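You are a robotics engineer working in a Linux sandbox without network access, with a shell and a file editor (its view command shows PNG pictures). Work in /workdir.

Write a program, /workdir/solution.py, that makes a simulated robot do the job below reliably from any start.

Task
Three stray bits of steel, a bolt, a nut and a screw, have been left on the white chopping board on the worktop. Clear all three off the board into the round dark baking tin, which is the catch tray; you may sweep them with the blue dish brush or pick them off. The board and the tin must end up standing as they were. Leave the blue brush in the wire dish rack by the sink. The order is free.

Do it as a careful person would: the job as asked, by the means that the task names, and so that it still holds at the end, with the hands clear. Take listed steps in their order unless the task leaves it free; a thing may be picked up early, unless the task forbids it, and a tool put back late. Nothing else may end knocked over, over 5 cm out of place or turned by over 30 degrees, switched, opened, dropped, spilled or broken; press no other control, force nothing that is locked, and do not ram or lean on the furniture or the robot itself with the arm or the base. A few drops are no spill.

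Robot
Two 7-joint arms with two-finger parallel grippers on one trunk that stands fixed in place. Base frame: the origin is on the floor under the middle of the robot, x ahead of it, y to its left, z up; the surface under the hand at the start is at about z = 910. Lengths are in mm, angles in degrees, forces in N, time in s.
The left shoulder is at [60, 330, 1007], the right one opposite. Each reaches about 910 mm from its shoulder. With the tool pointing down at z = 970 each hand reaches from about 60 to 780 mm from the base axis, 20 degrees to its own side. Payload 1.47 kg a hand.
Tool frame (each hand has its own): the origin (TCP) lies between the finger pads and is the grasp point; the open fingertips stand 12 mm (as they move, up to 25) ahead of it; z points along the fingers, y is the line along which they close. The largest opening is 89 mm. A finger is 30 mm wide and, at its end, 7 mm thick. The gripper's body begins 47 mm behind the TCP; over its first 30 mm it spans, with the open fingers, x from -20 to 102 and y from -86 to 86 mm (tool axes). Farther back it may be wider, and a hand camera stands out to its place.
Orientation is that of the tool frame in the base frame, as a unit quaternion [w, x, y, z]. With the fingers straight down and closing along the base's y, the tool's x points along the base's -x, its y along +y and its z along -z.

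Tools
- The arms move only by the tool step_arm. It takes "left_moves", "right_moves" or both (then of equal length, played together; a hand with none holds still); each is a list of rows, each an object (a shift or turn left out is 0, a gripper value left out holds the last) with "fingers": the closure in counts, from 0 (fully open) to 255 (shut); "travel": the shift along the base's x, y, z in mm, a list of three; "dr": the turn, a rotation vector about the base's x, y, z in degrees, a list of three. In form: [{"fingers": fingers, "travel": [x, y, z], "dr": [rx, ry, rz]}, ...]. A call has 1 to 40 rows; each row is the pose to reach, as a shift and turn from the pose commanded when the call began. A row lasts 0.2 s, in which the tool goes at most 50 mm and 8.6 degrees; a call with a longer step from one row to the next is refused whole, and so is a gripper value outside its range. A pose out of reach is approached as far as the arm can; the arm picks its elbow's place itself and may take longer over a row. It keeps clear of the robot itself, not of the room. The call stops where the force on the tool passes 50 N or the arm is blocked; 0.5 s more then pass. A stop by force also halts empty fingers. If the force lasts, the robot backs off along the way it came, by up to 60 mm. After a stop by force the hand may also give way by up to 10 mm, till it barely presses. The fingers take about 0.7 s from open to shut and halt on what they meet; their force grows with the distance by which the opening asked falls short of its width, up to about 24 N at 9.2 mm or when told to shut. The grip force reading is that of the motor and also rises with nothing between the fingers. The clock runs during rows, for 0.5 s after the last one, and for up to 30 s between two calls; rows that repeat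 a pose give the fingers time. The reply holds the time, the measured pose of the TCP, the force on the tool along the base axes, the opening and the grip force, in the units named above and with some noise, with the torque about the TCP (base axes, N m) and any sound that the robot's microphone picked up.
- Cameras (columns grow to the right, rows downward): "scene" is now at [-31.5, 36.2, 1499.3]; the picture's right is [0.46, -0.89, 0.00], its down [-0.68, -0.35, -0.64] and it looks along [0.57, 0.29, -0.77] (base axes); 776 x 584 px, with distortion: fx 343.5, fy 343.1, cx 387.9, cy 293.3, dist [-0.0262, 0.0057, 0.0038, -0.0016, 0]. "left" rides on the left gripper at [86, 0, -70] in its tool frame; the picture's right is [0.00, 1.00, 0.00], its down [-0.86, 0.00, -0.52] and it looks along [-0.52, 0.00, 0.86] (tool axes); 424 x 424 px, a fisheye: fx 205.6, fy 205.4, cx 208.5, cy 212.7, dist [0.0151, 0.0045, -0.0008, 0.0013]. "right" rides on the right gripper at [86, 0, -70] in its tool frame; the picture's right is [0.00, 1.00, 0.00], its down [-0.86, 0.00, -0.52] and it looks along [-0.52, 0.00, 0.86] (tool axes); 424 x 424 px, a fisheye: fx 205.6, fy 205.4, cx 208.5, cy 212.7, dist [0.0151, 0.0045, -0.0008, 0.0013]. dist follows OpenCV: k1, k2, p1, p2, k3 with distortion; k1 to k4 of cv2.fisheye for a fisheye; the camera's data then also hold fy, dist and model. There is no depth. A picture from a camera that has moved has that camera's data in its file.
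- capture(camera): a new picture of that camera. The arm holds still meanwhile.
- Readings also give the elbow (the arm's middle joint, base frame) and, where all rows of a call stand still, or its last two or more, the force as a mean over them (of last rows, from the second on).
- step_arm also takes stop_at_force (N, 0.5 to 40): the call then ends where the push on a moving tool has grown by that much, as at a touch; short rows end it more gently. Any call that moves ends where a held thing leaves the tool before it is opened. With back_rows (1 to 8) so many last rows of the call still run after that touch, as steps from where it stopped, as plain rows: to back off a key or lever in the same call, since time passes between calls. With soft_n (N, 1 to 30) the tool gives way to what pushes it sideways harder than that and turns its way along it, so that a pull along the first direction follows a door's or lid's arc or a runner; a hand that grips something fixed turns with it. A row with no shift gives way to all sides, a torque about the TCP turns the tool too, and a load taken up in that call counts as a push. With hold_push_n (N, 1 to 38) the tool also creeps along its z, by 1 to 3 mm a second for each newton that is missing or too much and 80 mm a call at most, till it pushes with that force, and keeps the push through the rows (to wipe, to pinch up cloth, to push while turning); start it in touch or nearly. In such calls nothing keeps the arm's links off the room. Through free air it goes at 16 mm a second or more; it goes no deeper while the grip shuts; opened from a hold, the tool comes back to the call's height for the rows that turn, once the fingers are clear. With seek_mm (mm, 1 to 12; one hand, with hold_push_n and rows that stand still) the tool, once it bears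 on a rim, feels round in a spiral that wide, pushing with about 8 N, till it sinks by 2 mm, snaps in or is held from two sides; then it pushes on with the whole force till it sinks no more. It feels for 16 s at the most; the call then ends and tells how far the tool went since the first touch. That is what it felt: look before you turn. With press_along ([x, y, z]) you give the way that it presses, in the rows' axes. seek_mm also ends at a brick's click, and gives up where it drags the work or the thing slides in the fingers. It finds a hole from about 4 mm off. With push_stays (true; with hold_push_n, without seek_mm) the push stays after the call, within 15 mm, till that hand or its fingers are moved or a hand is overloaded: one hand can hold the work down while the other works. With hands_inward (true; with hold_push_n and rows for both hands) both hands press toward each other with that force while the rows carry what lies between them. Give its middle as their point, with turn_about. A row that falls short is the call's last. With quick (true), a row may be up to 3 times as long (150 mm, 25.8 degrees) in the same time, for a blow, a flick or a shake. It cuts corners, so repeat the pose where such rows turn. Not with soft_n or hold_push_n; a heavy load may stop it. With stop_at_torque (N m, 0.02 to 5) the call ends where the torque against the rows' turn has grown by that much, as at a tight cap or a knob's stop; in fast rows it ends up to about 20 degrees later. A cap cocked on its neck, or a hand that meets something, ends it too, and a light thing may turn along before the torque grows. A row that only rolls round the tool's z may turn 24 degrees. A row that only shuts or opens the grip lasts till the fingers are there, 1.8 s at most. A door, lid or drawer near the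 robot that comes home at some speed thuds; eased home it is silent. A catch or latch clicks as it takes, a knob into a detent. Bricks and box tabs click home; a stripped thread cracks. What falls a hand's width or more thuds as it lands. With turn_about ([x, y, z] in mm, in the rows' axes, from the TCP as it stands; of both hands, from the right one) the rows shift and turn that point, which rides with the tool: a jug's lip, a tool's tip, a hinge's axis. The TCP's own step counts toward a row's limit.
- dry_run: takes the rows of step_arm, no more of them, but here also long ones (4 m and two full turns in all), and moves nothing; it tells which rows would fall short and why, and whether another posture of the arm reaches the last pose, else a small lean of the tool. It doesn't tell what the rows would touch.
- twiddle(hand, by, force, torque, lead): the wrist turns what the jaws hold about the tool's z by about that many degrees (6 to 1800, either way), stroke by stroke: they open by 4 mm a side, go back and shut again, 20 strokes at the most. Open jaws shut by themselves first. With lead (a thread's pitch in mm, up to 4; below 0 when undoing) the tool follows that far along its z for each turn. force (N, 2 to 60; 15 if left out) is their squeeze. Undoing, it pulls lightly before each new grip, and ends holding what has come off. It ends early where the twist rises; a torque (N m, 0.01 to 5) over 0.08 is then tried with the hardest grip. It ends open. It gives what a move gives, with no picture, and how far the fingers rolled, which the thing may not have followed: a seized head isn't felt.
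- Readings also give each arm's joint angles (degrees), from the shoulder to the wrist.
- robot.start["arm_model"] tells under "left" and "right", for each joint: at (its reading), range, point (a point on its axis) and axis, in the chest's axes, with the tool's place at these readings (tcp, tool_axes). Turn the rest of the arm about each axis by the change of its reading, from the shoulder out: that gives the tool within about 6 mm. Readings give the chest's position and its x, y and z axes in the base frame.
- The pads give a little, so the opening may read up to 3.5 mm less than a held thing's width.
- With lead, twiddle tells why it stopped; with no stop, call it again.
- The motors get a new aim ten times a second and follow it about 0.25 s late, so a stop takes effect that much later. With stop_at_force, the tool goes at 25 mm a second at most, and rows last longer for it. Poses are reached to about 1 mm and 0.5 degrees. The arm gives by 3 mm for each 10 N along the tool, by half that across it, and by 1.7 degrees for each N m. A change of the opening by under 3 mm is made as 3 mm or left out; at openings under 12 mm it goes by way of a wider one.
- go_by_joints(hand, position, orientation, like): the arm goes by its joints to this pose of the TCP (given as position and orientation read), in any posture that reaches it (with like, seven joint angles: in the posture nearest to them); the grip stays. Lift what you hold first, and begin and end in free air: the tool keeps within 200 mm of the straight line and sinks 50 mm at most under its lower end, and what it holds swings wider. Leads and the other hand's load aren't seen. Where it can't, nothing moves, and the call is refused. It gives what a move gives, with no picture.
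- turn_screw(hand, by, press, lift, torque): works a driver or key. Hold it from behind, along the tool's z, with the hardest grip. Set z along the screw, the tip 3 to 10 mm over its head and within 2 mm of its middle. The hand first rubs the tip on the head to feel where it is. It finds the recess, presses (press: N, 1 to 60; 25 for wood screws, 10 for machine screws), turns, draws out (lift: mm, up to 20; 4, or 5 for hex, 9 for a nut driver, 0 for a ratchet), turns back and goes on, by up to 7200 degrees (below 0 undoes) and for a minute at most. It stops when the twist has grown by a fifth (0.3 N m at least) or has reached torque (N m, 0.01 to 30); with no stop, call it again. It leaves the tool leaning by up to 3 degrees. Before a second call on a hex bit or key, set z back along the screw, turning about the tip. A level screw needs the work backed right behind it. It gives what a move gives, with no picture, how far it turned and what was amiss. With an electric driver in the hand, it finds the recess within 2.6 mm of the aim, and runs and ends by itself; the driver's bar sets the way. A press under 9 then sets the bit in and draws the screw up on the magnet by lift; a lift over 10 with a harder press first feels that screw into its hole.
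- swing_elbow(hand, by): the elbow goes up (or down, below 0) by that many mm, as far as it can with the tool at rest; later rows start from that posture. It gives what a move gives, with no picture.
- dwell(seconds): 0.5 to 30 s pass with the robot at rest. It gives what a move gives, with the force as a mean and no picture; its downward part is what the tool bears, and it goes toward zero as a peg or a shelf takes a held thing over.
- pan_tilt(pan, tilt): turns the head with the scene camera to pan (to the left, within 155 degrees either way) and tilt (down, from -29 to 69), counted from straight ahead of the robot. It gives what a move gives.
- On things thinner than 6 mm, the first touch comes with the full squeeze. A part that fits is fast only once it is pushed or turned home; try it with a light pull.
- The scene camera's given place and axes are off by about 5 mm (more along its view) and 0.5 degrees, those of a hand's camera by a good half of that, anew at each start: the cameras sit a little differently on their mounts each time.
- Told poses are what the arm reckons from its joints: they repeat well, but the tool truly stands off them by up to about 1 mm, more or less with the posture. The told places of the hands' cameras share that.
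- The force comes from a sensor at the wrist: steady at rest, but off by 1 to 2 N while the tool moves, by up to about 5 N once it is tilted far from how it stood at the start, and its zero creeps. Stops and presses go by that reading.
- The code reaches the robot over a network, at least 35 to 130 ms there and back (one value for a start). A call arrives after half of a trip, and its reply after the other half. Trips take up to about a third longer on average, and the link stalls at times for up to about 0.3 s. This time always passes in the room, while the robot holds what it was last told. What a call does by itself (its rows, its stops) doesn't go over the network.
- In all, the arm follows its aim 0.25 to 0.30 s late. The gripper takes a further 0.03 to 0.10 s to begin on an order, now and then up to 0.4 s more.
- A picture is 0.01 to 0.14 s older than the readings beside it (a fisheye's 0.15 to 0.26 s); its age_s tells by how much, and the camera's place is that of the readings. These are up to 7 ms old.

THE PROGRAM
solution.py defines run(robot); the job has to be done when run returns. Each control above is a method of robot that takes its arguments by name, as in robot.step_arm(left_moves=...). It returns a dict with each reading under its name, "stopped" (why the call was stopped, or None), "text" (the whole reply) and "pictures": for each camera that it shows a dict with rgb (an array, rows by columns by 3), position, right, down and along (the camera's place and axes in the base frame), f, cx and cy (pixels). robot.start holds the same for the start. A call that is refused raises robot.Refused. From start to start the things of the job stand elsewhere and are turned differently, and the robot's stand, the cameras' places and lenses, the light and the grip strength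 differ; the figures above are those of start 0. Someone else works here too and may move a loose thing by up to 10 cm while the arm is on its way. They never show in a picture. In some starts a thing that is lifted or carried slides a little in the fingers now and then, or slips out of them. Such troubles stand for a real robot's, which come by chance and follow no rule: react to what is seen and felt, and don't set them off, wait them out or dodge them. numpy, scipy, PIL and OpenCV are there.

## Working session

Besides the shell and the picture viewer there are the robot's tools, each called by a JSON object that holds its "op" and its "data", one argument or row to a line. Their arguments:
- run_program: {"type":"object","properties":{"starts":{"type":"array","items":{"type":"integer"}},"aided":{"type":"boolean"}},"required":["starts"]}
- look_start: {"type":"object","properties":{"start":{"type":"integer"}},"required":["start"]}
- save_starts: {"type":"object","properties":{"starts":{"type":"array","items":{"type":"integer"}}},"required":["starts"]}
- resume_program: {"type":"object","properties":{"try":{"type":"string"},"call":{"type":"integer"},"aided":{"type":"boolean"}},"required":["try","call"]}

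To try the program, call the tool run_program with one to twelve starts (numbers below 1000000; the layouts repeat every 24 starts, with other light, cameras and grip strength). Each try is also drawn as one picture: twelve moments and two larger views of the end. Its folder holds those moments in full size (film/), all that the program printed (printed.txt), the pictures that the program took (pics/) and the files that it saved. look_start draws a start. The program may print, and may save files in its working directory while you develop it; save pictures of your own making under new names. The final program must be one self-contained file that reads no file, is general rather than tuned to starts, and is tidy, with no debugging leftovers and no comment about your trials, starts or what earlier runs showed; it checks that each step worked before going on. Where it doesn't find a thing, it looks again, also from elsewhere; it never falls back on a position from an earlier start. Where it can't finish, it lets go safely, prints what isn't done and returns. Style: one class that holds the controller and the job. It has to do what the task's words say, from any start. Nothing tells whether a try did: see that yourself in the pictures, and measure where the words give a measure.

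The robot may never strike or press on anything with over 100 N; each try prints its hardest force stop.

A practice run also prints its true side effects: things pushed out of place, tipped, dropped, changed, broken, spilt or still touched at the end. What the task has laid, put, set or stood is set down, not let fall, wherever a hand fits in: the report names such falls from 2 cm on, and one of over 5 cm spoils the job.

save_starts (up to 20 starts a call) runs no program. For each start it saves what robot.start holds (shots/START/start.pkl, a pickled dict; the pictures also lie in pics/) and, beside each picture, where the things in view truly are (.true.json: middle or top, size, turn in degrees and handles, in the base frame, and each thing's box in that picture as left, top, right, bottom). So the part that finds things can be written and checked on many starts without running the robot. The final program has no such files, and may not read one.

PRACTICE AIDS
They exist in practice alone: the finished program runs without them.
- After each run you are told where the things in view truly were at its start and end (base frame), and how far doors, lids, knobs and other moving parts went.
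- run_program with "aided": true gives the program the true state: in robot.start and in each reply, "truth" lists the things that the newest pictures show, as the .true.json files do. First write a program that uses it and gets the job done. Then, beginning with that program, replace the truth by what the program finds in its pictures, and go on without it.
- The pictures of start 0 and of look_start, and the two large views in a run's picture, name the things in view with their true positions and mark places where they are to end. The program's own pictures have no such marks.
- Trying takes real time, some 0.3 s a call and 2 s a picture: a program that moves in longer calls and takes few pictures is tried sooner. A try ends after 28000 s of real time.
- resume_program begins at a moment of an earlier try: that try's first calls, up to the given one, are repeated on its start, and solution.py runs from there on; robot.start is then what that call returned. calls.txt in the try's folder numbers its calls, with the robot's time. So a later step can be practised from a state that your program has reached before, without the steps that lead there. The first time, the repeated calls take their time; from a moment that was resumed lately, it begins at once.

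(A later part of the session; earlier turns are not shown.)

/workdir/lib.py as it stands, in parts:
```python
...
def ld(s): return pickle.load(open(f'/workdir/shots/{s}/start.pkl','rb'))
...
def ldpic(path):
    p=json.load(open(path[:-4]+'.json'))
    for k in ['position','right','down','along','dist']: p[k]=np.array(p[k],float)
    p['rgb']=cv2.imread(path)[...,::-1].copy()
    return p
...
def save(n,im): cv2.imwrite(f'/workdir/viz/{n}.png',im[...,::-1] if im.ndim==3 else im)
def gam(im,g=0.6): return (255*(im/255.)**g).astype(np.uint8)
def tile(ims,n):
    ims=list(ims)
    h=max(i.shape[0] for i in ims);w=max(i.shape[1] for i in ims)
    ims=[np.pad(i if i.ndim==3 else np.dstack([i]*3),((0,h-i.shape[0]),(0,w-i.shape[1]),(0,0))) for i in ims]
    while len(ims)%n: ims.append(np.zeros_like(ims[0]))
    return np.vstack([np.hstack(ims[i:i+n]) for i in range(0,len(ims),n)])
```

```bash
cd /workdir; grep -v '  cap' runs/004_start0/printed.txt | cut -c1-190 | sed -n 1,42p; ls runs/004_start0/pics | grep png | tr '\n' ' '; python3 -c "
from lib import *
fs=sorted(glob.glob('runs/004_start0/pics/*_left.png'))[1:]
ims=[]
for f in fs:
    im=gam(ldpic(f)['rgb'],.8); cv2.putText(im,f[-12:-9],(2,14),0,.5,(255,255,0),1); ims.append(im)
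save('t',tile(ims[:16],4)); save('t2',tile(ims[24:44],5))
print(len(ims))
"
```

```text
2.8 r want [ 300 -380 1150] at [299.9, -380.1, 1150.3] F [-0.2, 0.1, 0.3] M [-0.02, -0.03, -0.01] w 88.7 0.0 J [  34  -48  -23  120  -17  105 -146] Ez 1239.1  
4.1 l want [ 380  400 1150] at [379.3, 400.3, 1150.1] F [-0.4, 0.5, 0.2] M [-0.07, -0.05, 0.0] w 88.7 0.1 J [-50 -30  25 112  12  96 134] Ez 1284.2  
7.0 l want [ 380  250 1150] at [379.8, 248.8, 1149.7] F [-0.4, -0.3, -0.3] M [0.04, -0.05, 0.0] w 88.7 0.0 J [-26 -31  27 111  14  96  89] Ez 1281.9  
10.1 l want [ 380   50 1150] at [380.2, 50.4, 1150.2] F [-0.5, 0.6, 0.0] M [-0.09, -0.07, 0.01] w 88.7 0.0 J [ -4 -10  39  95   6  93  35] Ez 1302.1  
11.8 l want [ 380  209 1100] at [380.6, 209.6, 1099.8] F [0.0, -0.5, 0.1] M [0.07, 0.0, 0.01] w 88.7 0.0 J [ -8 -29  21 120  10  87  10] Ez 1287.8  
13.1 l want [ 430.  169. 1000.] at [430.1, 168.7, 999.6] F [-0.3, 0.6, 0.0] M [-0.08, -0.05, 0.0] w 88.7 0.1 J [ -8 -15  29 125   8  69  17] Ez 1302.0  
14.0 l want [460. 169. 975.] at [460.1, 168.9, 976.0] F [-0.2, 0.5, -0.1] M [-0.08, -0.03, 0.01] w 88.7 0.0 J [ -9  -9  30 124   5  64  18] Ez 1303.9  
15.5 l want [460. 169. 956.] at [459.7, 169.2, 955.7] F [-0.1, 0.3, 0.1] M [-0.04, -0.01, 0.01] w 30.1 0.0 J [ -9  -7  30 126   4  61  19] Ez 1302.7  
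17.6 l want [460. 169. 938.] at [459.8, 169.5, 945.9] F [-0.5, 0.5, 0.1] M [-0.05, -0.03, 0.0] w 30.1 0.0 J [ -9  -7  30 127   4  59  18] Ez 1302.7 stopped in row 7 (left hand): the force on
18.6 l want [460.  169.  947.4] at [460.3, 168.3, 947.0] F [0.1, -0.1, 0.0] M [0.03, 0.03, 0.01] w 30.1 0.0 J [ -9  -7  30 127   4  59  19] Ez 1303.0  
19.6 l want None at [460.2, 168.2, 947.9] F [0.0, 0.0, 0.0] M [0.01, 0.01, 0.01] w 7.6 23.5 J [ -9  -7  30 127   4  59  19] Ez 1303.1  
20.8 l want [460. 169. 995.] at [459.3, 170.1, 994.3] F [0.0, -0.1, -0.3] M [0.03, 0.0, 0.0] w 7.2 23.5 J [ -9 -10  29 122   5  67  17] Ez 1304.0  
22.6 l want [440. -56. 995.] at [440.4, -57.1, 995.2] F [-0.5, 0.6, -0.4] M [-0.1, -0.07, 0.01] w 7.2 24.0 J [ 10  17  41  96 -12  72  54] Ez 1276.1  
23.8 l want [440. -56. 950.] at [440.3, -55.4, 950.3] F [-0.3, 0.6, 0.4] M [-0.09, -0.04, 0.01] w 7.2 24.1 J [ 10  18  40 101 -13  65  54] Ez 1273.0  
25.8 l want [440. -56. 925.] at [440.3, -55.6, 940.8] F [-0.3, 0.3, 0.2] M [-0.05, -0.04, 0.01] w 7.2 24.2 J [ 10  19  40 102 -14  64  55] Ez 1272.1 stopped in row 7 (left hand): the force o
26.6 l want [440.3 -55.6 942.3] at [440.4, -55.5, 941.7] F [-0.1, 0.3, 0.2] M [-0.04, -0.02, 0.0] w 7.2 23.7 J [ 10  19  40 102 -13  64  54] Ez 1272.1  
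27.7 l want None at [440.2, -55.6, 942.8] F [0.1, 0.0, 0.0] M [0.0, 0.02, 0.01] w 24.5 0.2 J [ 10  19  40 102 -13  64  54] Ez 1272.1  
28.8 l want [ 440.  -56. 1000.] at [439.9, -55.8, 999.2] F [-0.2, 0.4, -0.7] M [-0.04, -0.03, 0.01] w 24.5 0.1 J [ 10  16  40  95 -11  73  53] Ez 1277.2  
31.1 l want [ 390.  239. 1000.] at [389.2, 238.7, 1000.2] F [0.2, 0.2, -0.5] M [-0.03, 0.04, 0.01] w 88.7 0.0 J [ -5 -28  17 136   8  70   8] Ez 1290.1  
32.0 l want [420. 239. 975.] at [421.5, 238.8, 975.6] F [0.2, -0.1, -0.3] M [0.01, 0.01, 0.0] w 88.7 0.0 J [ -6 -20  18 134   7  65   8] Ez 1299.1  
33.5 l want [420. 239. 956.] at [419.2, 239.2, 955.4] F [-0.4, 0.2, -0.1] M [-0.03, -0.06, 0.01] w 30.1 0.1 J [ -6 -19  18 138   7  61   8] Ez 1300.0  
35.6 l want [420. 239. 938.] at [420.1, 238.8, 945.9] F [-0.2, 0.5, 0.1] M [-0.07, -0.06, 0.01] w 30.1 0.0 J [ -6 -19  19 138   6  59   8] Ez 1300.9 stopped in row 7 (left hand): the force o
36.6 l want [420.  239.  947.4] at [419.9, 239.7, 947.2] F [-0.2, 0.1, -0.1] M [0.0, -0.03, 0.0] w 30.1 0.2 J [ -6 -19  18 138   7  60   8] Ez 1301.2  
38.0 l want None at [419.9, 239.7, 947.2] F [-0.1, 0.0, -0.1] M [0.01, -0.02, 0.0] w 14.8 23.8 J [ -6 -19  18 138   7  60   8] Ez 1301.2  
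39.1 l want [420. 239. 995.] at [420.2, 238.9, 995.9] F [0.0, 0.3, -0.1] M [-0.04, 0.0, 0.0] w 14.8 23.9 J [ -6 -21  18 132   6  68   9] Ez 1298.1  
41.1 l want [440. -21. 995.] at [439.4, -22.2, 994.6] F [-0.3, 0.3, 0.0] M [-0.03, -0.04, 0.0] w 14.8 24.1 J [  8  10  38 103  -6  69  47] Ez 1287.9  
42.3 l want [440. -21. 950.] at [439.8, -19.7, 950.4] F [-0.3, 0.0, 0.2] M [0.01, -0.02, 0.01] w 14.8 23.5 J [  9  12  37 108  -8  63  49] Ez 1285.0  
44.4 l want [440. -21. 925.] at [440.6, -20.7, 939.9] F [0.0, 0.0, 0.5] M [0.0, -0.02, 0.0] w 14.8 23.6 J [  9  13  36 108  -9  61  49] Ez 1283.0 stopped in row 8 (left hand): the force on t
45.2 l want [440.6 -20.7 941.4] at [440.3, -20.4, 941.3] F [-0.4, 0.5, -0.4] M [-0.07, -0.05, 0.01] w 14.8 23.1 J [  9  13  36 108  -8  62  49] Ez 1283.9  
46.2 l want None at [440.3, -20.4, 941.5] F [-0.3, 0.1, -0.4] M [-0.01, -0.04, 0.01] w 24.8 0.0 J [  9  13  36 108  -8  62  49] Ez 1283.9  
47.3 l want [ 440.  -21. 1000.] at [440.2, -21.0, 999.7] F [0.3, 0.5, -0.4] M [-0.06, 0.04, 0.01] w 24.5 0.1 J [  9  10  37 102  -6  70  47] Ez 1287.9  
49.4 l want [ 470.  239. 1000.] at [469.6, 239.0, 1001.0] F [0.2, 0.2, -0.1] M [-0.01, 0.02, 0.0] w 88.7 0.0 J [ -7 -11  18 123   4  68   9] Ez 1304.0  
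50.5 l want [500. 239. 975.] at [500.5, 238.9, 974.1] F [0.2, 0.5, -0.2] M [-0.07, 0.04, 0.01] w 88.7 0.1 J [ -7  -4  18 120   2  64  11] Ez 1302.9  
52.2 l want [500. 239. 956.] at [499.5, 238.8, 955.9] F [-0.3, 0.3, -0.2] M [-0.03, -0.03, 0.01] w 30.1 0.1 J [ -7  -3  18 122   1  61  11] Ez 1302.0  
54.2 l want [500. 239. 938.] at [499.7, 238.9, 946.2] F [-0.1, 0.3, 0.0] M [-0.05, -0.04, 0.01] w 30.1 0.1 J [ -7  -3  18 124   1  59  11] Ez 1302.0 stopped in row 7 (left hand): the force o
55.2 l want [500.  239.  947.7] at [499.9, 238.8, 947.3] F [-0.1, 0.5, 0.1] M [-0.06, -0.02, 0.0] w 30.1 0.0 J [ -7  -3  18 123   1  60  11] Ez 1301.8  
56.2 l want None at [500.3, 238.6, 947.6] F [-0.3, 0.3, 0.0] M [-0.04, -0.04, 0.0] w 9.5 23.8 J [ -7  -3  18 123   1  60  11] Ez 1301.8  
57.3 l want [500. 239. 995.] at [499.6, 240.0, 994.7] F [-0.6, 0.1, -0.1] M [-0.01, -0.1, 0.01] w 9.5 24.1 J [ -7  -5  18 118   2  67  10] Ez 1303.1  
59.3 l want [440.  14. 995.] at [440.1, 12.4, 995.1] F [-0.7, -0.4, -0.6] M [0.03, -0.09, 0.0] w 9.5 23.3 J [  8   4  33 108  -2  68  42] Ez 1296.2  
60.5 l want [440.  14. 950.] at [439.8, 15.3, 950.4] F [-0.7, 0.2, -0.2] M [-0.02, -0.1, 0.01] w 9.5 23.8 J [  8   6  33 113  -4  62  43] Ez 1293.0  
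62.4 l want [440.  14. 925.] at [440.2, 14.4, 941.2] F [0.0, 0.4, 0.4] M [-0.07, -0.01, 0.01] w 9.5 23.8 J [  9   7  32 114  -5  60  43] Ez 1292.0 stopped in row 7 (left hand): the force on 
63.2 l want [440.2  14.4 942.7] at [440.0, 15.1, 942.0] F [0.0, 0.2, -0.2] M [-0.03, 0.0, 0.0] w 9.5 24.1 J [  8   7  32 114  -4  60  43] Ez 1292.9  
000_left.png 000_right.png 000_scene.png 003_left.png 006_left.png 008_left.png 010_left.png 013_left.png 015_left.png 017_left.png 022_left.png 024_left.png 026_left.png 032_left.png 034_left.png 037_left.png 039_left.png 041_left.png 046_left.png 048_left.png 051_left.png 057_left.png 059_left.png 061_left.png 063_left.png 066_left.png 070_left.png 073_left.png 075_left.png 081_left.png 083_left.png 085_left.png 088_left.png 090_left.png 093_left.png 095_left.png 097_left.png 102_left.png 104_left.png 105_scene.png 107_left.png 109_left.png 110_scene.png 112_left.png 115_left.png 116_scene.png 118_left.png 120_left.png 122_left.png 43
```

View /workdir/viz/t.png

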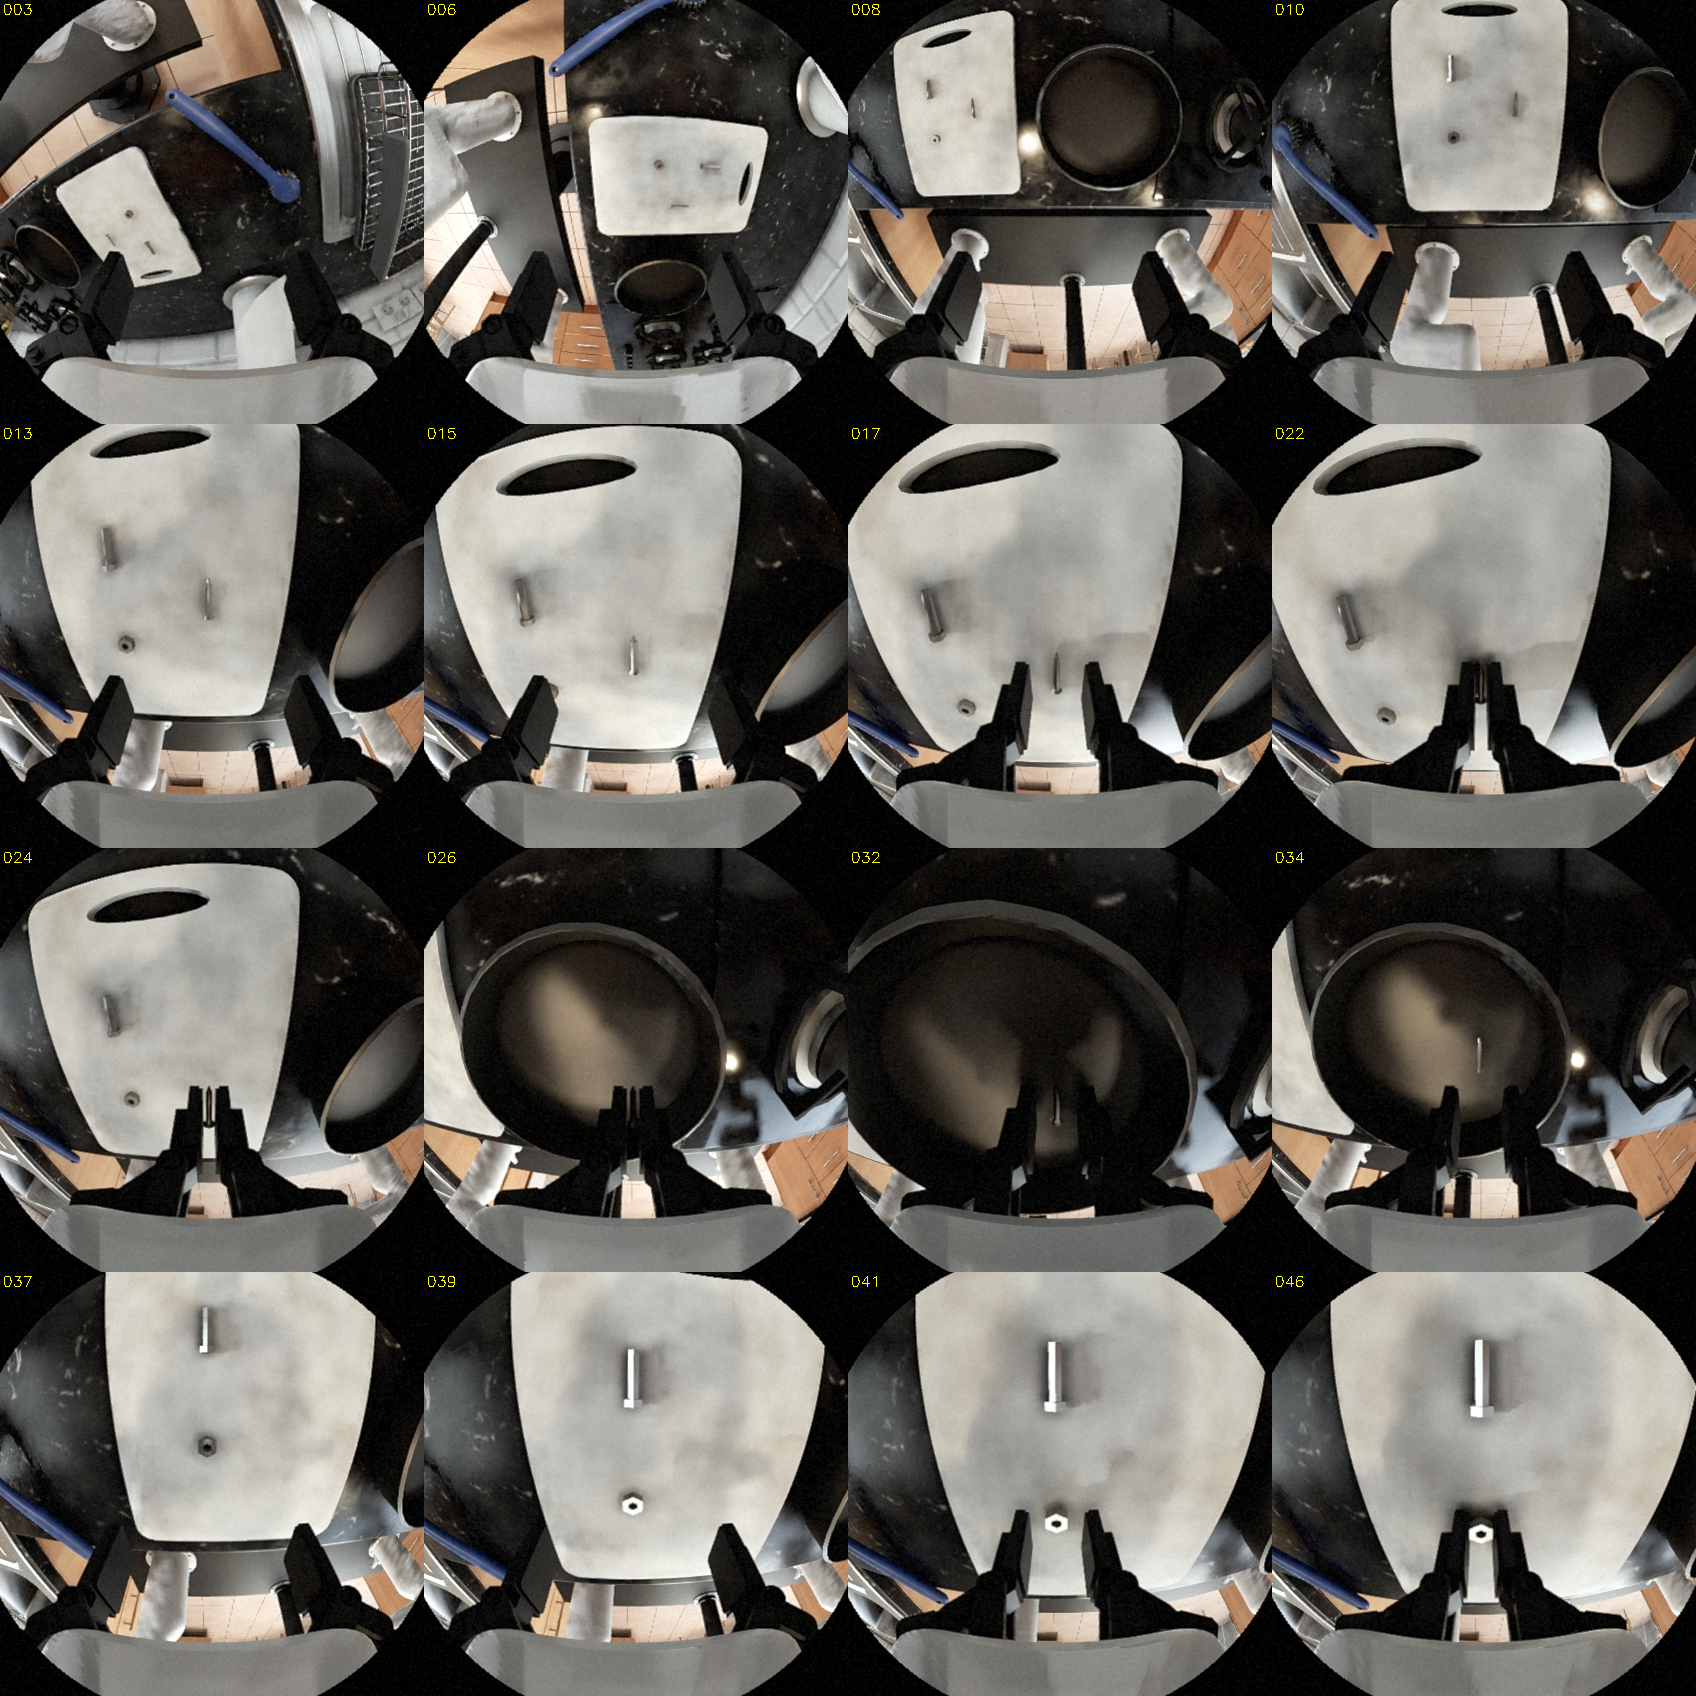

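View /workdir/viz/t2.png

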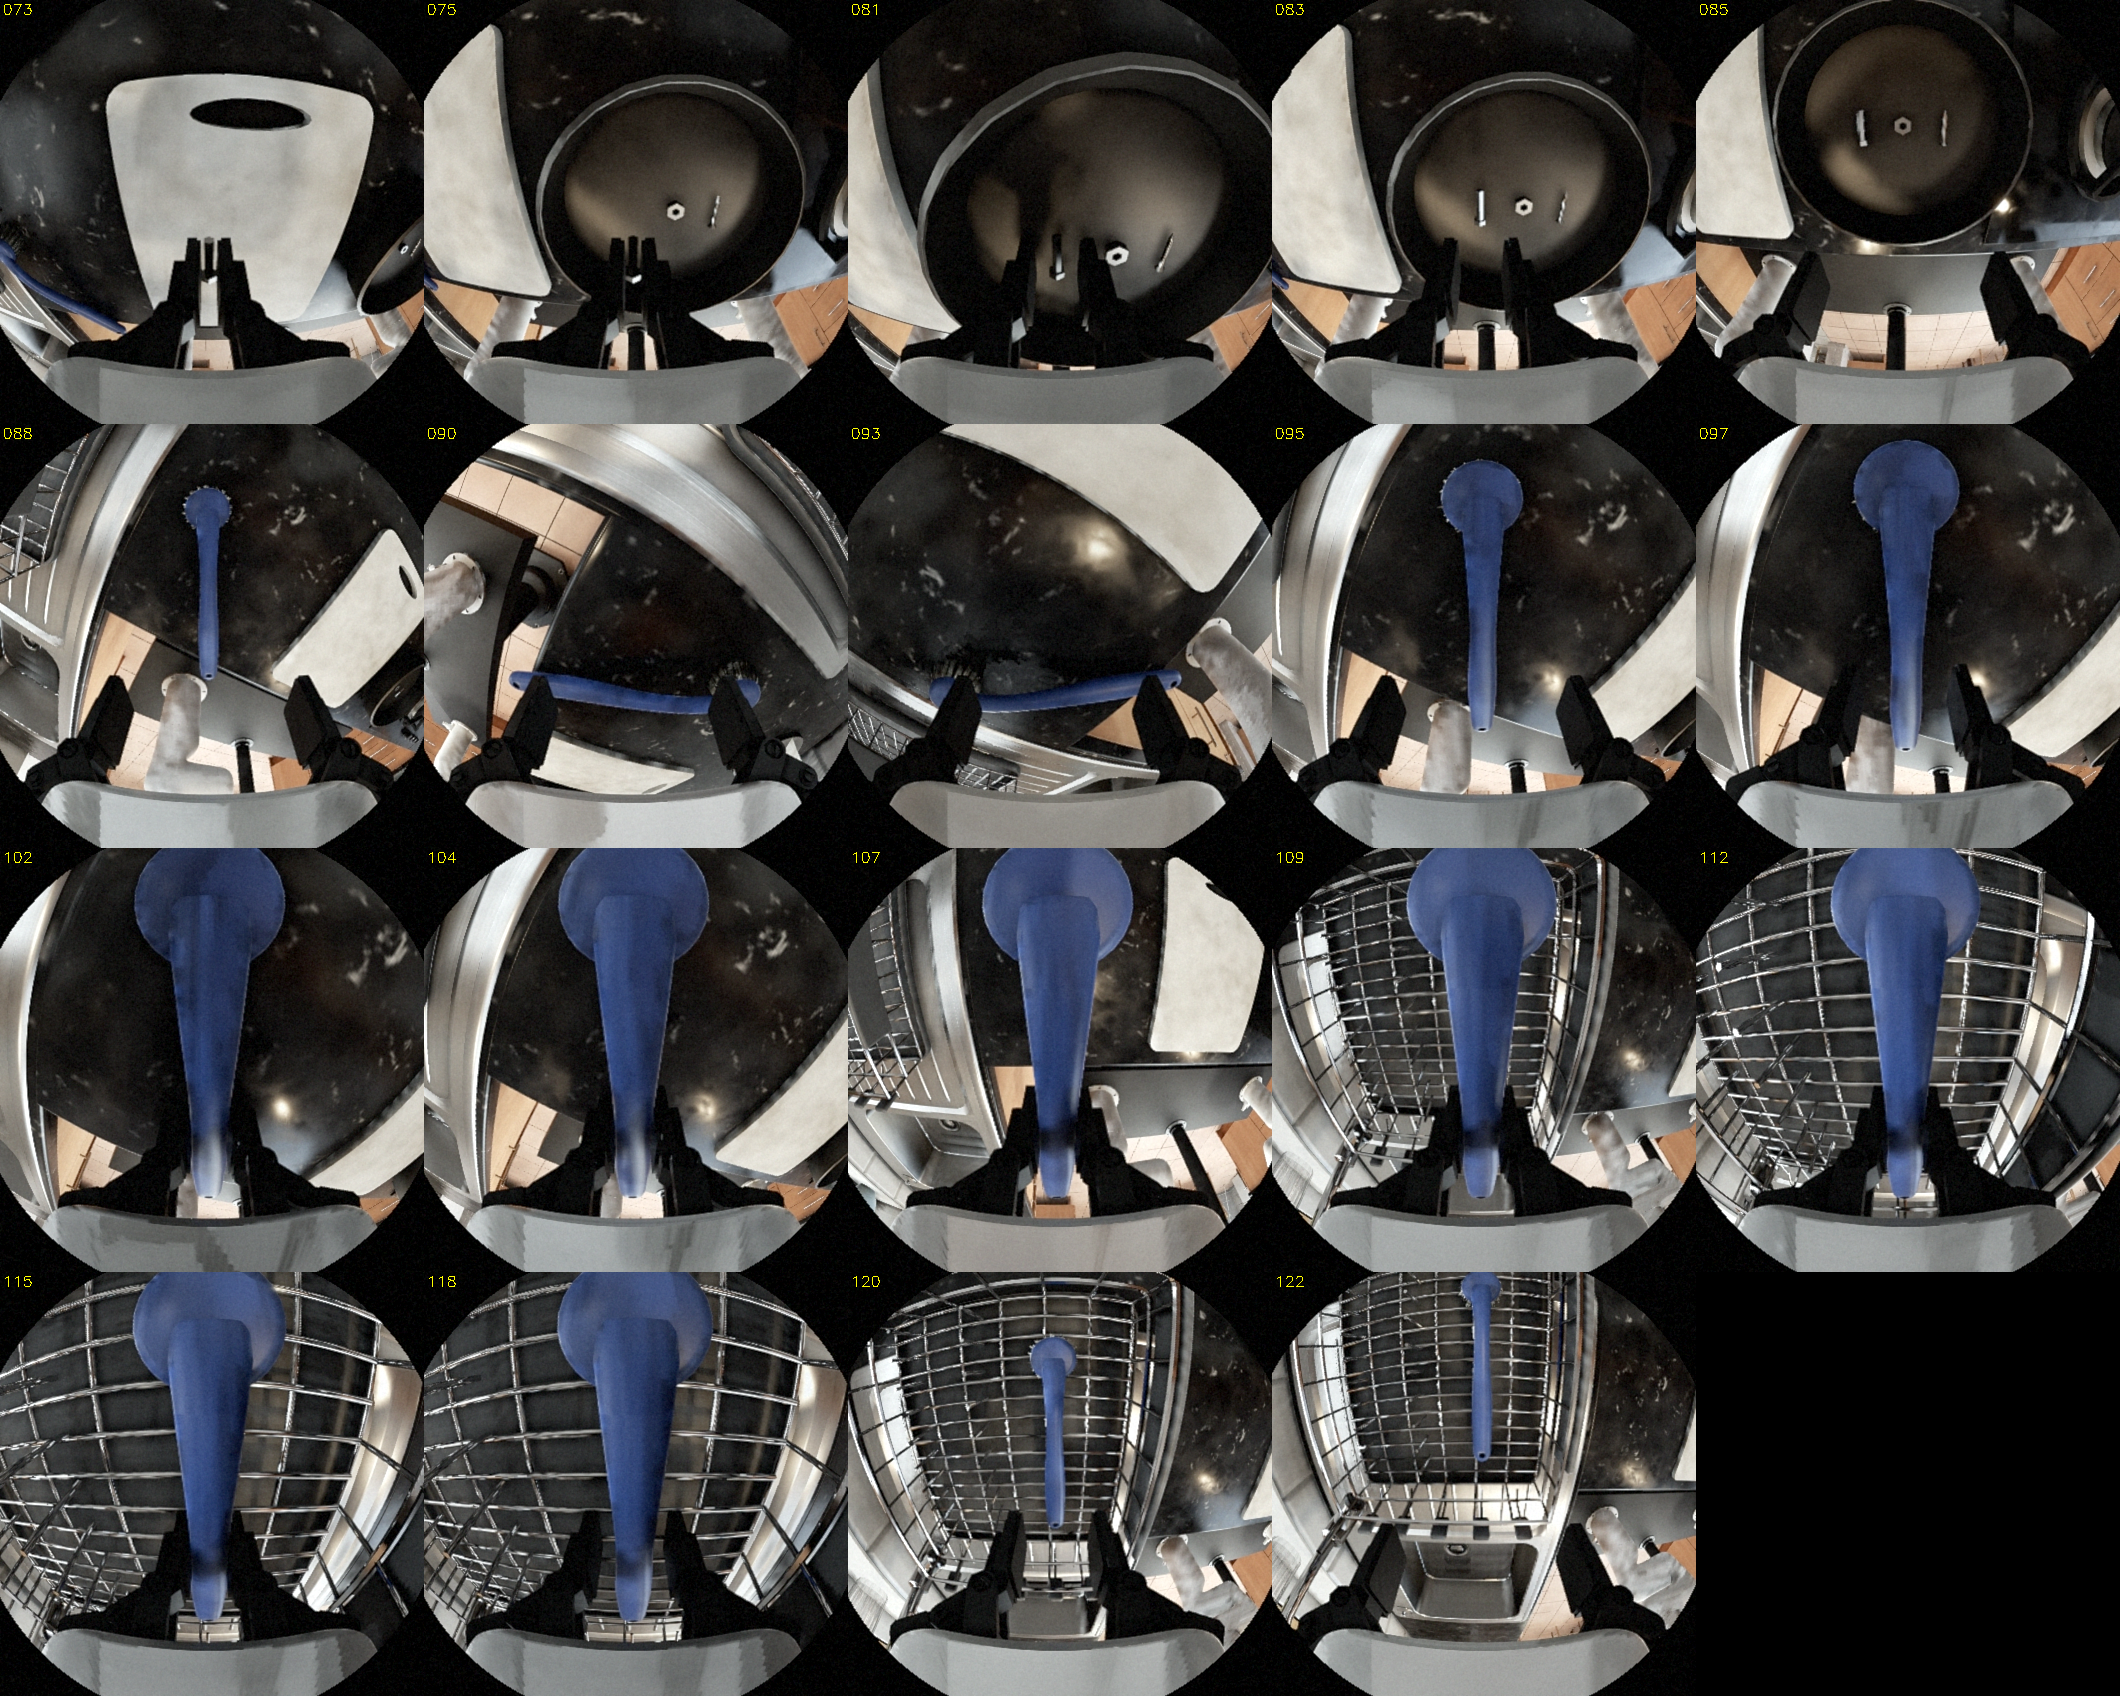

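```bash
cd /workdir; python3 -c "
from lib import *
for s in range(14):
    d=ld(s); p=d['left_position']; az=np.degrees(np.arctan2(p[1]-330,p[0]-60))
    print(s,p,round(az),d['left_joint angles'],d['left_elbow'],'|',d['right_joint angles'],d['chest position'],[round(d['pictures'][c]['f']) for c in ['left','scene']],d['pictures']['left']['cx'],d['pictures']['left']['cy'])
"; grep -v '  cap' runs/004_start0/printed.txt | cut -c1-190 | sed -n 43,50p
```

```text
0 [378.9, 438.7, 1251.3] 19 [-57.4, -19.0, 26.6, 85.0, 9.1, 111.9, 151.5] [52.0, 274.2, 1299.1] | [51.7, -1.7, 4.1, 89.3, 0.1, 92.4, -124.0] [0.1, 0.1, 1006.9] [206, 344] 208.5 212.7
1 [330.7, 386.9, 1275.4] 12 [-68.5, -30.6, 29.0, 85.4, 16.7, 120.8, 145.7] [44.1, 218.9, 1282.8] | [48.8, -1.4, 5.0, 79.5, 0.1, 101.9, -126.1] [-0.1, 0.1, 1006.9] [206, 392] 208.5 212.7
2 [302.1, 389.7, 1268.1] 14 [-66.2, -35.0, 24.0, 90.6, 15.9, 121.1, 142.2] [28.0, 204.1, 1275.1] | [50.7, 1.5, 2.8, 69.9, -0.1, 108.7, -126.5] [-0.0, 0.0, 1007.0] [206, 345] 208.5 212.7
3 [358.8, 481.8, 1167.6] 27 [-52.7, -25.8, 17.8, 107.0, 7.7, 97.6, 144.4] [23.1, 254.8, 1293.1] | [44.4, -7.2, 5.7, 85.5, 0.7, 101.6, -129.8] [0.0, -0.0, 1007.2] [206, 334] 208.5 212.7
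4 [260.1, 382.8, 1216.0] 15 [-60.7, -46.9, 18.0, 108.4, 14.6, 116.4, 138.3] [-14.2, 164.9, 1244.3] | [52.0, -1.2, 4.2, 88.8, 0.1, 92.4, -123.7] [-0.1, 0.2, 1006.9] [206, 403] 208.5 212.7
5 [272.6, 281.4, 1227.7] -13 [73.2, -47.6, -22.8, 103.9, -19.3, 119.9, -132.6] [26.0, 512.0, 1239.9] | [52.0, -1.2, 4.2, 88.7, 0.0, 92.4, -123.8] [0.1, -0.1, 1007.1] [206, 408] 208.5 212.7
6 [318.7, 475.3, 1210.2] 29 [-56.0, -29.3, 16.1, 101.9, 8.1, 106.3, 140.4] [17.0, 239.1, 1287.0] | [40.3, 2.0, 5.8, 85.0, -0.2, 92.9, -133.9] [0.2, 0.2, 1007.1] [206, 392] 208.5 212.7
7 [351.3, 427.9, 1228.2] 19 [-54.5, -27.0, 22.0, 95.7, 10.4, 109.3, 148.7] [24.2, 245.9, 1290.0] | [48.1, -5.9, 5.1, 93.9, 0.5, 91.9, -126.8] [0.2, -0.2, 1006.9] [206, 410] 208.5 212.7
8 [305.1, 391.7, 1196.0] 14 [-48.6, -39.6, 17.5, 109.9, 11.6, 108.0, 148.6] [-26.1, 207.9, 1265.1] | [49.8, -4.0, 4.7, 91.9, 0.4, 92.0, -125.5] [-0.1, -0.0, 1007.1] [206, 409] 208.5 212.7
9 [414.7, 454.5, 1194.2] 19 [-86.5, -25.7, 46.5, 93.5, 19.0, 104.1, 141.7] [92.1, 232.9, 1287.0] | [50.1, -4.2, 4.2, 92.1, 0.3, 92.1, -125.7] [-0.2, 0.1, 1007.1] [206, 397] 208.5 212.7
10 [268.1, 285.2, 1249.7] -12 [95.7, -52.4, -25.0, 96.8, -25.9, 130.0, -117.5] [102.1, 530.1, 1223.1] | [50.5, -3.0, 4.5, 90.7, 0.2, 92.3, -125.0] [-0.1, 0.0, 1007.0] [206, 396] 208.5 212.7
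11 [361.1, 427.6, 1225.5] 18 [-62.9, -27.4, 27.7, 95.0, 13.1, 109.2, 146.4] [38.9, 235.1, 1288.1] | [51.8, -1.5, 4.2, 89.1, 0.1, 92.4, -123.9] [-0.2, -0.0, 1007.1] [206, 317] 208.5 212.7
12 [291.5, 419.2, 1176.2] 21 [-58.3, -42.9, 18.7, 114.8, 13.1, 106.1, 139.4] [-11.0, 182.2, 1255.1] | [48.7, -2.6, 4.5, 81.3, 0.2, 101.4, -126.7] [-0.1, 0.1, 1006.9] [206, 312] 208.5 212.7
13 [316.7, 337.4, 1192.3] 2 [71.9, -52.0, -30.7, 108.3, -26.8, 116.8, -140.9] [22.1, 531.0, 1223.0] | [50.5, -2.9, 4.7, 90.6, 0.2, 92.2, -124.8] [0.2, 0.1, 1007.1] [206, 396] 208.5 212.7
64.5 l want None at [440.2, 15.0, 943.2] F [-0.3, 0.1, -0.2] M [-0.01, -0.04, 0.01] w 24.8 0.1 J [  8   7  32 114  -4  60  43] Ez 1292.9  
65.6 l want [ 440.   14. 1000.] at [439.7, 14.1, 999.6] F [0.0, 0.2, 0.1] M [-0.02, -0.01, 0.0] w 24.8 0.1 J [  8   4  32 107  -2  69  41] Ez 1295.9  
66.7 l want [ 380.  -21. 1030.] at [380.7, -20.9, 1029.9] F [0.3, 0.2, -0.4] M [-0.03, 0.03, 0.01] w 88.7 0.1 J [ 12  -1  36 107   0  73  48] Ez 1301.0  
70.6 l want [ 375.  447. 1080.] at [375.2, 445.5, 1080.1] F [-0.3, 0.2, -0.3] M [-0.03, -0.03, 0.01] w 88.7 0.0 J [-11 -28  -7 124  -3  83  15] Ez 1290.2  
74.6 l want [348.5 489.4 990. ] at [348.4, 490.3, 990.1] F [0.0, 0.0, -0.6] M [0.01, -0.01, 0.01] w 88.7 0.1 J [-32 -28   2 140   1  68  92] Ez 1289.0  
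80.1 l want [401.5 404.6 990. ] at [401.1, 404.1, 989.8] F [0.0, 0.1, 0.0] M [-0.02, 0.0, 0.01] w 88.7 0.0 J [  8 -26 -17 137  -8  68 -63] Ez 1291.9  
83.2 l want [375. 447. 990.] at [375.3, 447.0, 990.6] F [-0.3, -0.2, 0.0] M [0.03, -0.06, 0.0] w 88.7 0.2 J [-12 -27  -7 139  -4  68  15] Ez 1291.1  
84.7 l want [375. 447. 965.] at [374.2, 447.2, 964.8] F [-0.1, 0.5, 0.2] M [-0.06, -0.01, 0.0] w 50.8 0.0 J [-12 -26  -8 142  -4  64  15] Ez 1293.0  
```

```bash
cd /workdir; ls runs/004_start0/pics | head -12; cat > base.py <<'E'
import numpy as np, cv2, pickle
from scipy.spatial.transform import Rotation as Rot
SH=np.array([60.,330.,1007.])
DOWN=Rot.from_quat([0,1,0,0])
def ori(yaw=0,lean=(0,0)): return Rot.from_rotvec([lean[1],-lean[0],0],degrees=True)*Rot.from_euler('z',yaw,degrees=True)*DOWN
def az(p): return np.degrees(np.arctan2(p[1]-SH[1],p[0]-SH[0]))
def unit(a): return np.array([np.cos(np.radians(a)),np.sin(np.radians(a))])
def lean_for(p):
    d=np.hypot(*(np.array(p[:2])-SH[:2]))
    for t in range(0,36):
        s,c=np.sin(np.radians(t)),np.cos(np.radians(t))
        if np.hypot(d-247*s-76*c,p[2]+247*c-76*s-SH[2])<=625: break
    return t*unit(az(p))
def near(a,ref,period=360): return ref+(a-ref+period/2)%period-period/2
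class B:
    def __init__(s,robot):
        s.r=robot; s.last=robot.start; s.lean={'left':np.zeros(2),'right':np.zeros(2)}
        p,R=s.pose(); x=R.as_matrix()[:,0]
        s.yaw={'left':near(np.degrees(np.arctan2(-x[1],-x[0])),s.last['left_joint angles'][6]+az(p)-180),'right':0}
        s.T={t['name']:t for t in robot.start.get('truth',[])}; s.shots=[]
    def pose(s,h='left'):
        q=s.last[h+'_orientation']; return np.array(s.last[h+'_position']),Rot.from_quat([q[1],q[2],q[3],q[0]])
    def move(s,p=None,yaw=None,lean=None,fingers=None,step=40,hold=0,h='left',**kw):
        p0,R0=s.pose(h); d=np.zeros(3) if p is None else np.array(p,float)-p0
        y0,l0=s.yaw[h],s.lean[h]
        y1=y0 if yaw is None else yaw; l1=l0 if lean is None else np.array(lean,float)
        n=int(max(1,np.ceil(np.linalg.norm(d)/step),np.ceil(np.hypot(y1-y0,np.linalg.norm(l1-l0))/7.5)))
        rows=[{'travel':(d*i/n).tolist(),'dr':(ori(y0+(y1-y0)*i/n,l0+(l1-l0)*i/n)*R0.inv()).as_rotvec(degrees=True).tolist()} for i in list(range(1,n+1))+[n]*hold]
        if fingers is not None:
            for r in rows: r['fingers']=int(fingers)
        s.yaw[h],s.lean[h]=y1,l1
        s.last=s.r.step_arm(**{h+'_moves':rows},**kw); s.show(h,p); return s.last
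    def grip(s,c,n=1):
        s.last=s.r.step_arm(left_moves=[{'fingers':int(c)}]*n); s.show('left')
    def show(s,h,p=None):
        l=s.last
        extra=[x for x in l['text'].split('\n') if not x.startswith(('t:','left_','right_','chest','head','left joints','right joints','stopped'))]
        print(l['t'],h[0],'want',None if p is None else np.round(p,1),'at',l[h+'_position'],'yaw',round(s.yaw[h]),s.lean[h].round(),'F',l[h+'_wrist_force'],'w',l[h+'_width'],l[h+'_grip_force'],'J',np.round(l[h+'_joint angles']).astype(int),'Ez',l[h+'_elbow'][2],(l['stopped'] or '')[:110],extra or '')
    def cap(s,tag,c='left'):
        r=s.r.capture(camera=c)
        for t in r.get('truth',[]):
            o=s.T.get(t['name'])
            if o and 'centre' in t and 'centre' in o and np.linalg.norm(np.array(o['centre'])-t['centre'])>3: print('  MOVED',t['name'],o['centre'],t['centre'],t.get('yaw'),t.get('tilt'))
            if t['name']=='dish rack' and 'top' not in t: s.T['rack body']=t
            else: s.T[t['name']]=t
        p=dict(r['pictures'][c]); p.pop('rgb')
        s.shots.append(dict(tag=tag,pic=p,taken=r.get('taken'),truth=dict(s.T),width=s.last['left_width'],tcp=s.last['left_position'],q=s.last['left_orientation']))
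        pickle.dump(s.shots,open('shots.pkl','wb'))
        return r['pictures'][c]
E
cat base.py > solution.py; cat >> solution.py <<'E'
def run(robot):
    b=B(robot); T=b.T
    b.move([280,-350,max(1150,b.pose('right')[0][2])],yaw=-25,h='right')
    p=[380,400,1160]; b.move(p,yaw=az(p)-100)
    for tag,p,yaw in [('rack',[440,620,1160],-90),('rack',[470,720,1150],-90),('top',[380,470,1150],None),('top',[380,330,1150],None),('top',[380,190,1150],None),('top',[380,50,1150],None)]:
        b.move(p,yaw=az(p)-80 if yaw is None else yaw); b.cap(tag)
    H=992
    def C(n): return np.array(T[n]['centre'])
    for k,n in enumerate(['steel screw','steel nut','bolt']):
      for attempt in range(3):
        c=C('chopping board'); p=[c[0]-50,c[1],H+15]
        if k==0 and attempt==0: b.move([380,c[1],H+30],yaw=-180)
        b.move(p,yaw=-180,lean=[0,0],fingers=0); b.cap('board')
        for _ in range(3):
            c=C(n); p=[c[0],c[1],H]
            yaw=near(T[n]['yaw']+90,az(p)-180,180)
            b.move(p,yaw=yaw,lean=lean_for(p),fingers=150); b.cap('bit')
            if np.linalg.norm(C(n)-c)<3: break
        off=[0,6,-6][(k+int(c[0]))%3] if n!='steel nut' else 0
        c=c+[off,0,0]; print('offset',off)
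        zs=T[n]['foot_top_z'][0]+25
        b.move([c[0],c[1],zs+8])
        b.move([c[0],c[1],zs-8],step=2,stop_at_force=3)
        b.grip(255)
        if b.move([c[0],c[1],H],step=20)['left_width']<1.5: b.cap('lost'); continue
        ok=True
        for _ in range(3):
            tin=C('sandwich tin'); a=az(tin); xy=tin[:2]-25*unit(a)+33*(k-1)*unit(a+90); p=[*xy,H]
            if b.move(p,yaw=a-180,lean=lean_for(p))['left_width']<1.5: ok=False; break
            b.cap('tinheld')
            if np.linalg.norm(C('sandwich tin')-tin)<3: break
        if not ok:
            b.cap('lost'); b.move(fingers=0,hold=3); b.cap('lost')
            if np.linalg.norm((C(n)-C('sandwich tin'))[:2])<85: break
            continue
        b.move([*xy,950]); 
        b.move([*xy,925],step=2,stop_at_force=3)
        b.grip(185)
        b.move([*xy,H]); b.move([*(tin[:2]-60*unit(a)),H+10],fingers=0,hold=2); b.cap('tin')
        break
    for attempt in range(3):
        for _ in range(3):
            br=T['dish brush']; c=np.array(br['centre']); p=[c[0],c[1],1002]
            b.move(p,yaw=near(br['yaw'],az(p)-180,180),lean=lean_for(p),fingers=110); b.cap('brush')
            if np.linalg.norm(C('dish brush')-c)<3: break
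        b.move([c[0],c[1],945],stop_at_force=5,step=5)
        b.move([c[0],c[1],925],step=2,stop_at_force=3)
        b.move(b.pose()[0]+[0,0,4]); b.grip(255)
        rk=np.array(T['dish rack']['top'])
        good=True
        for p,yaw in [([c[0],c[1],975],None),([min(c[0],rk[0]-80),c[1],1000],None),([rk[0]-80,c[1],1085],-180),([rk[0],rk[1]+10,1085],-180),([rk[0],rk[1]+10,985],-180)]:
            b.move(p,yaw=yaw,lean=[0,0]); b.cap('brushheld')
            if b.last['left_width']<5: good=False; break
        if not good:
            b.move(fingers=0,hold=3); b.cap('lost'); b.cap('lost','scene')
            if C('dish brush')[1]>rk[1]-100: break
            continue
        b.move([rk[0],rk[1]+10,950],step=2,stop_at_force=3)
        b.grip(150)
        b.move([rk[0],rk[1]+10,1090]); b.cap('placed')
        break
    b.move([440,620,1160],yaw=-90,fingers=0); b.cap('rackend')
    b.move([470,720,1150],yaw=-90); b.cap('rackend')
E
```

```text
000_left.json
000_left.png
000_right.json
000_right.png
000_scene.json
000_scene.png
003_left.json
003_left.png
006_left.json
006_left.png
008_left.json
008_left.png
```

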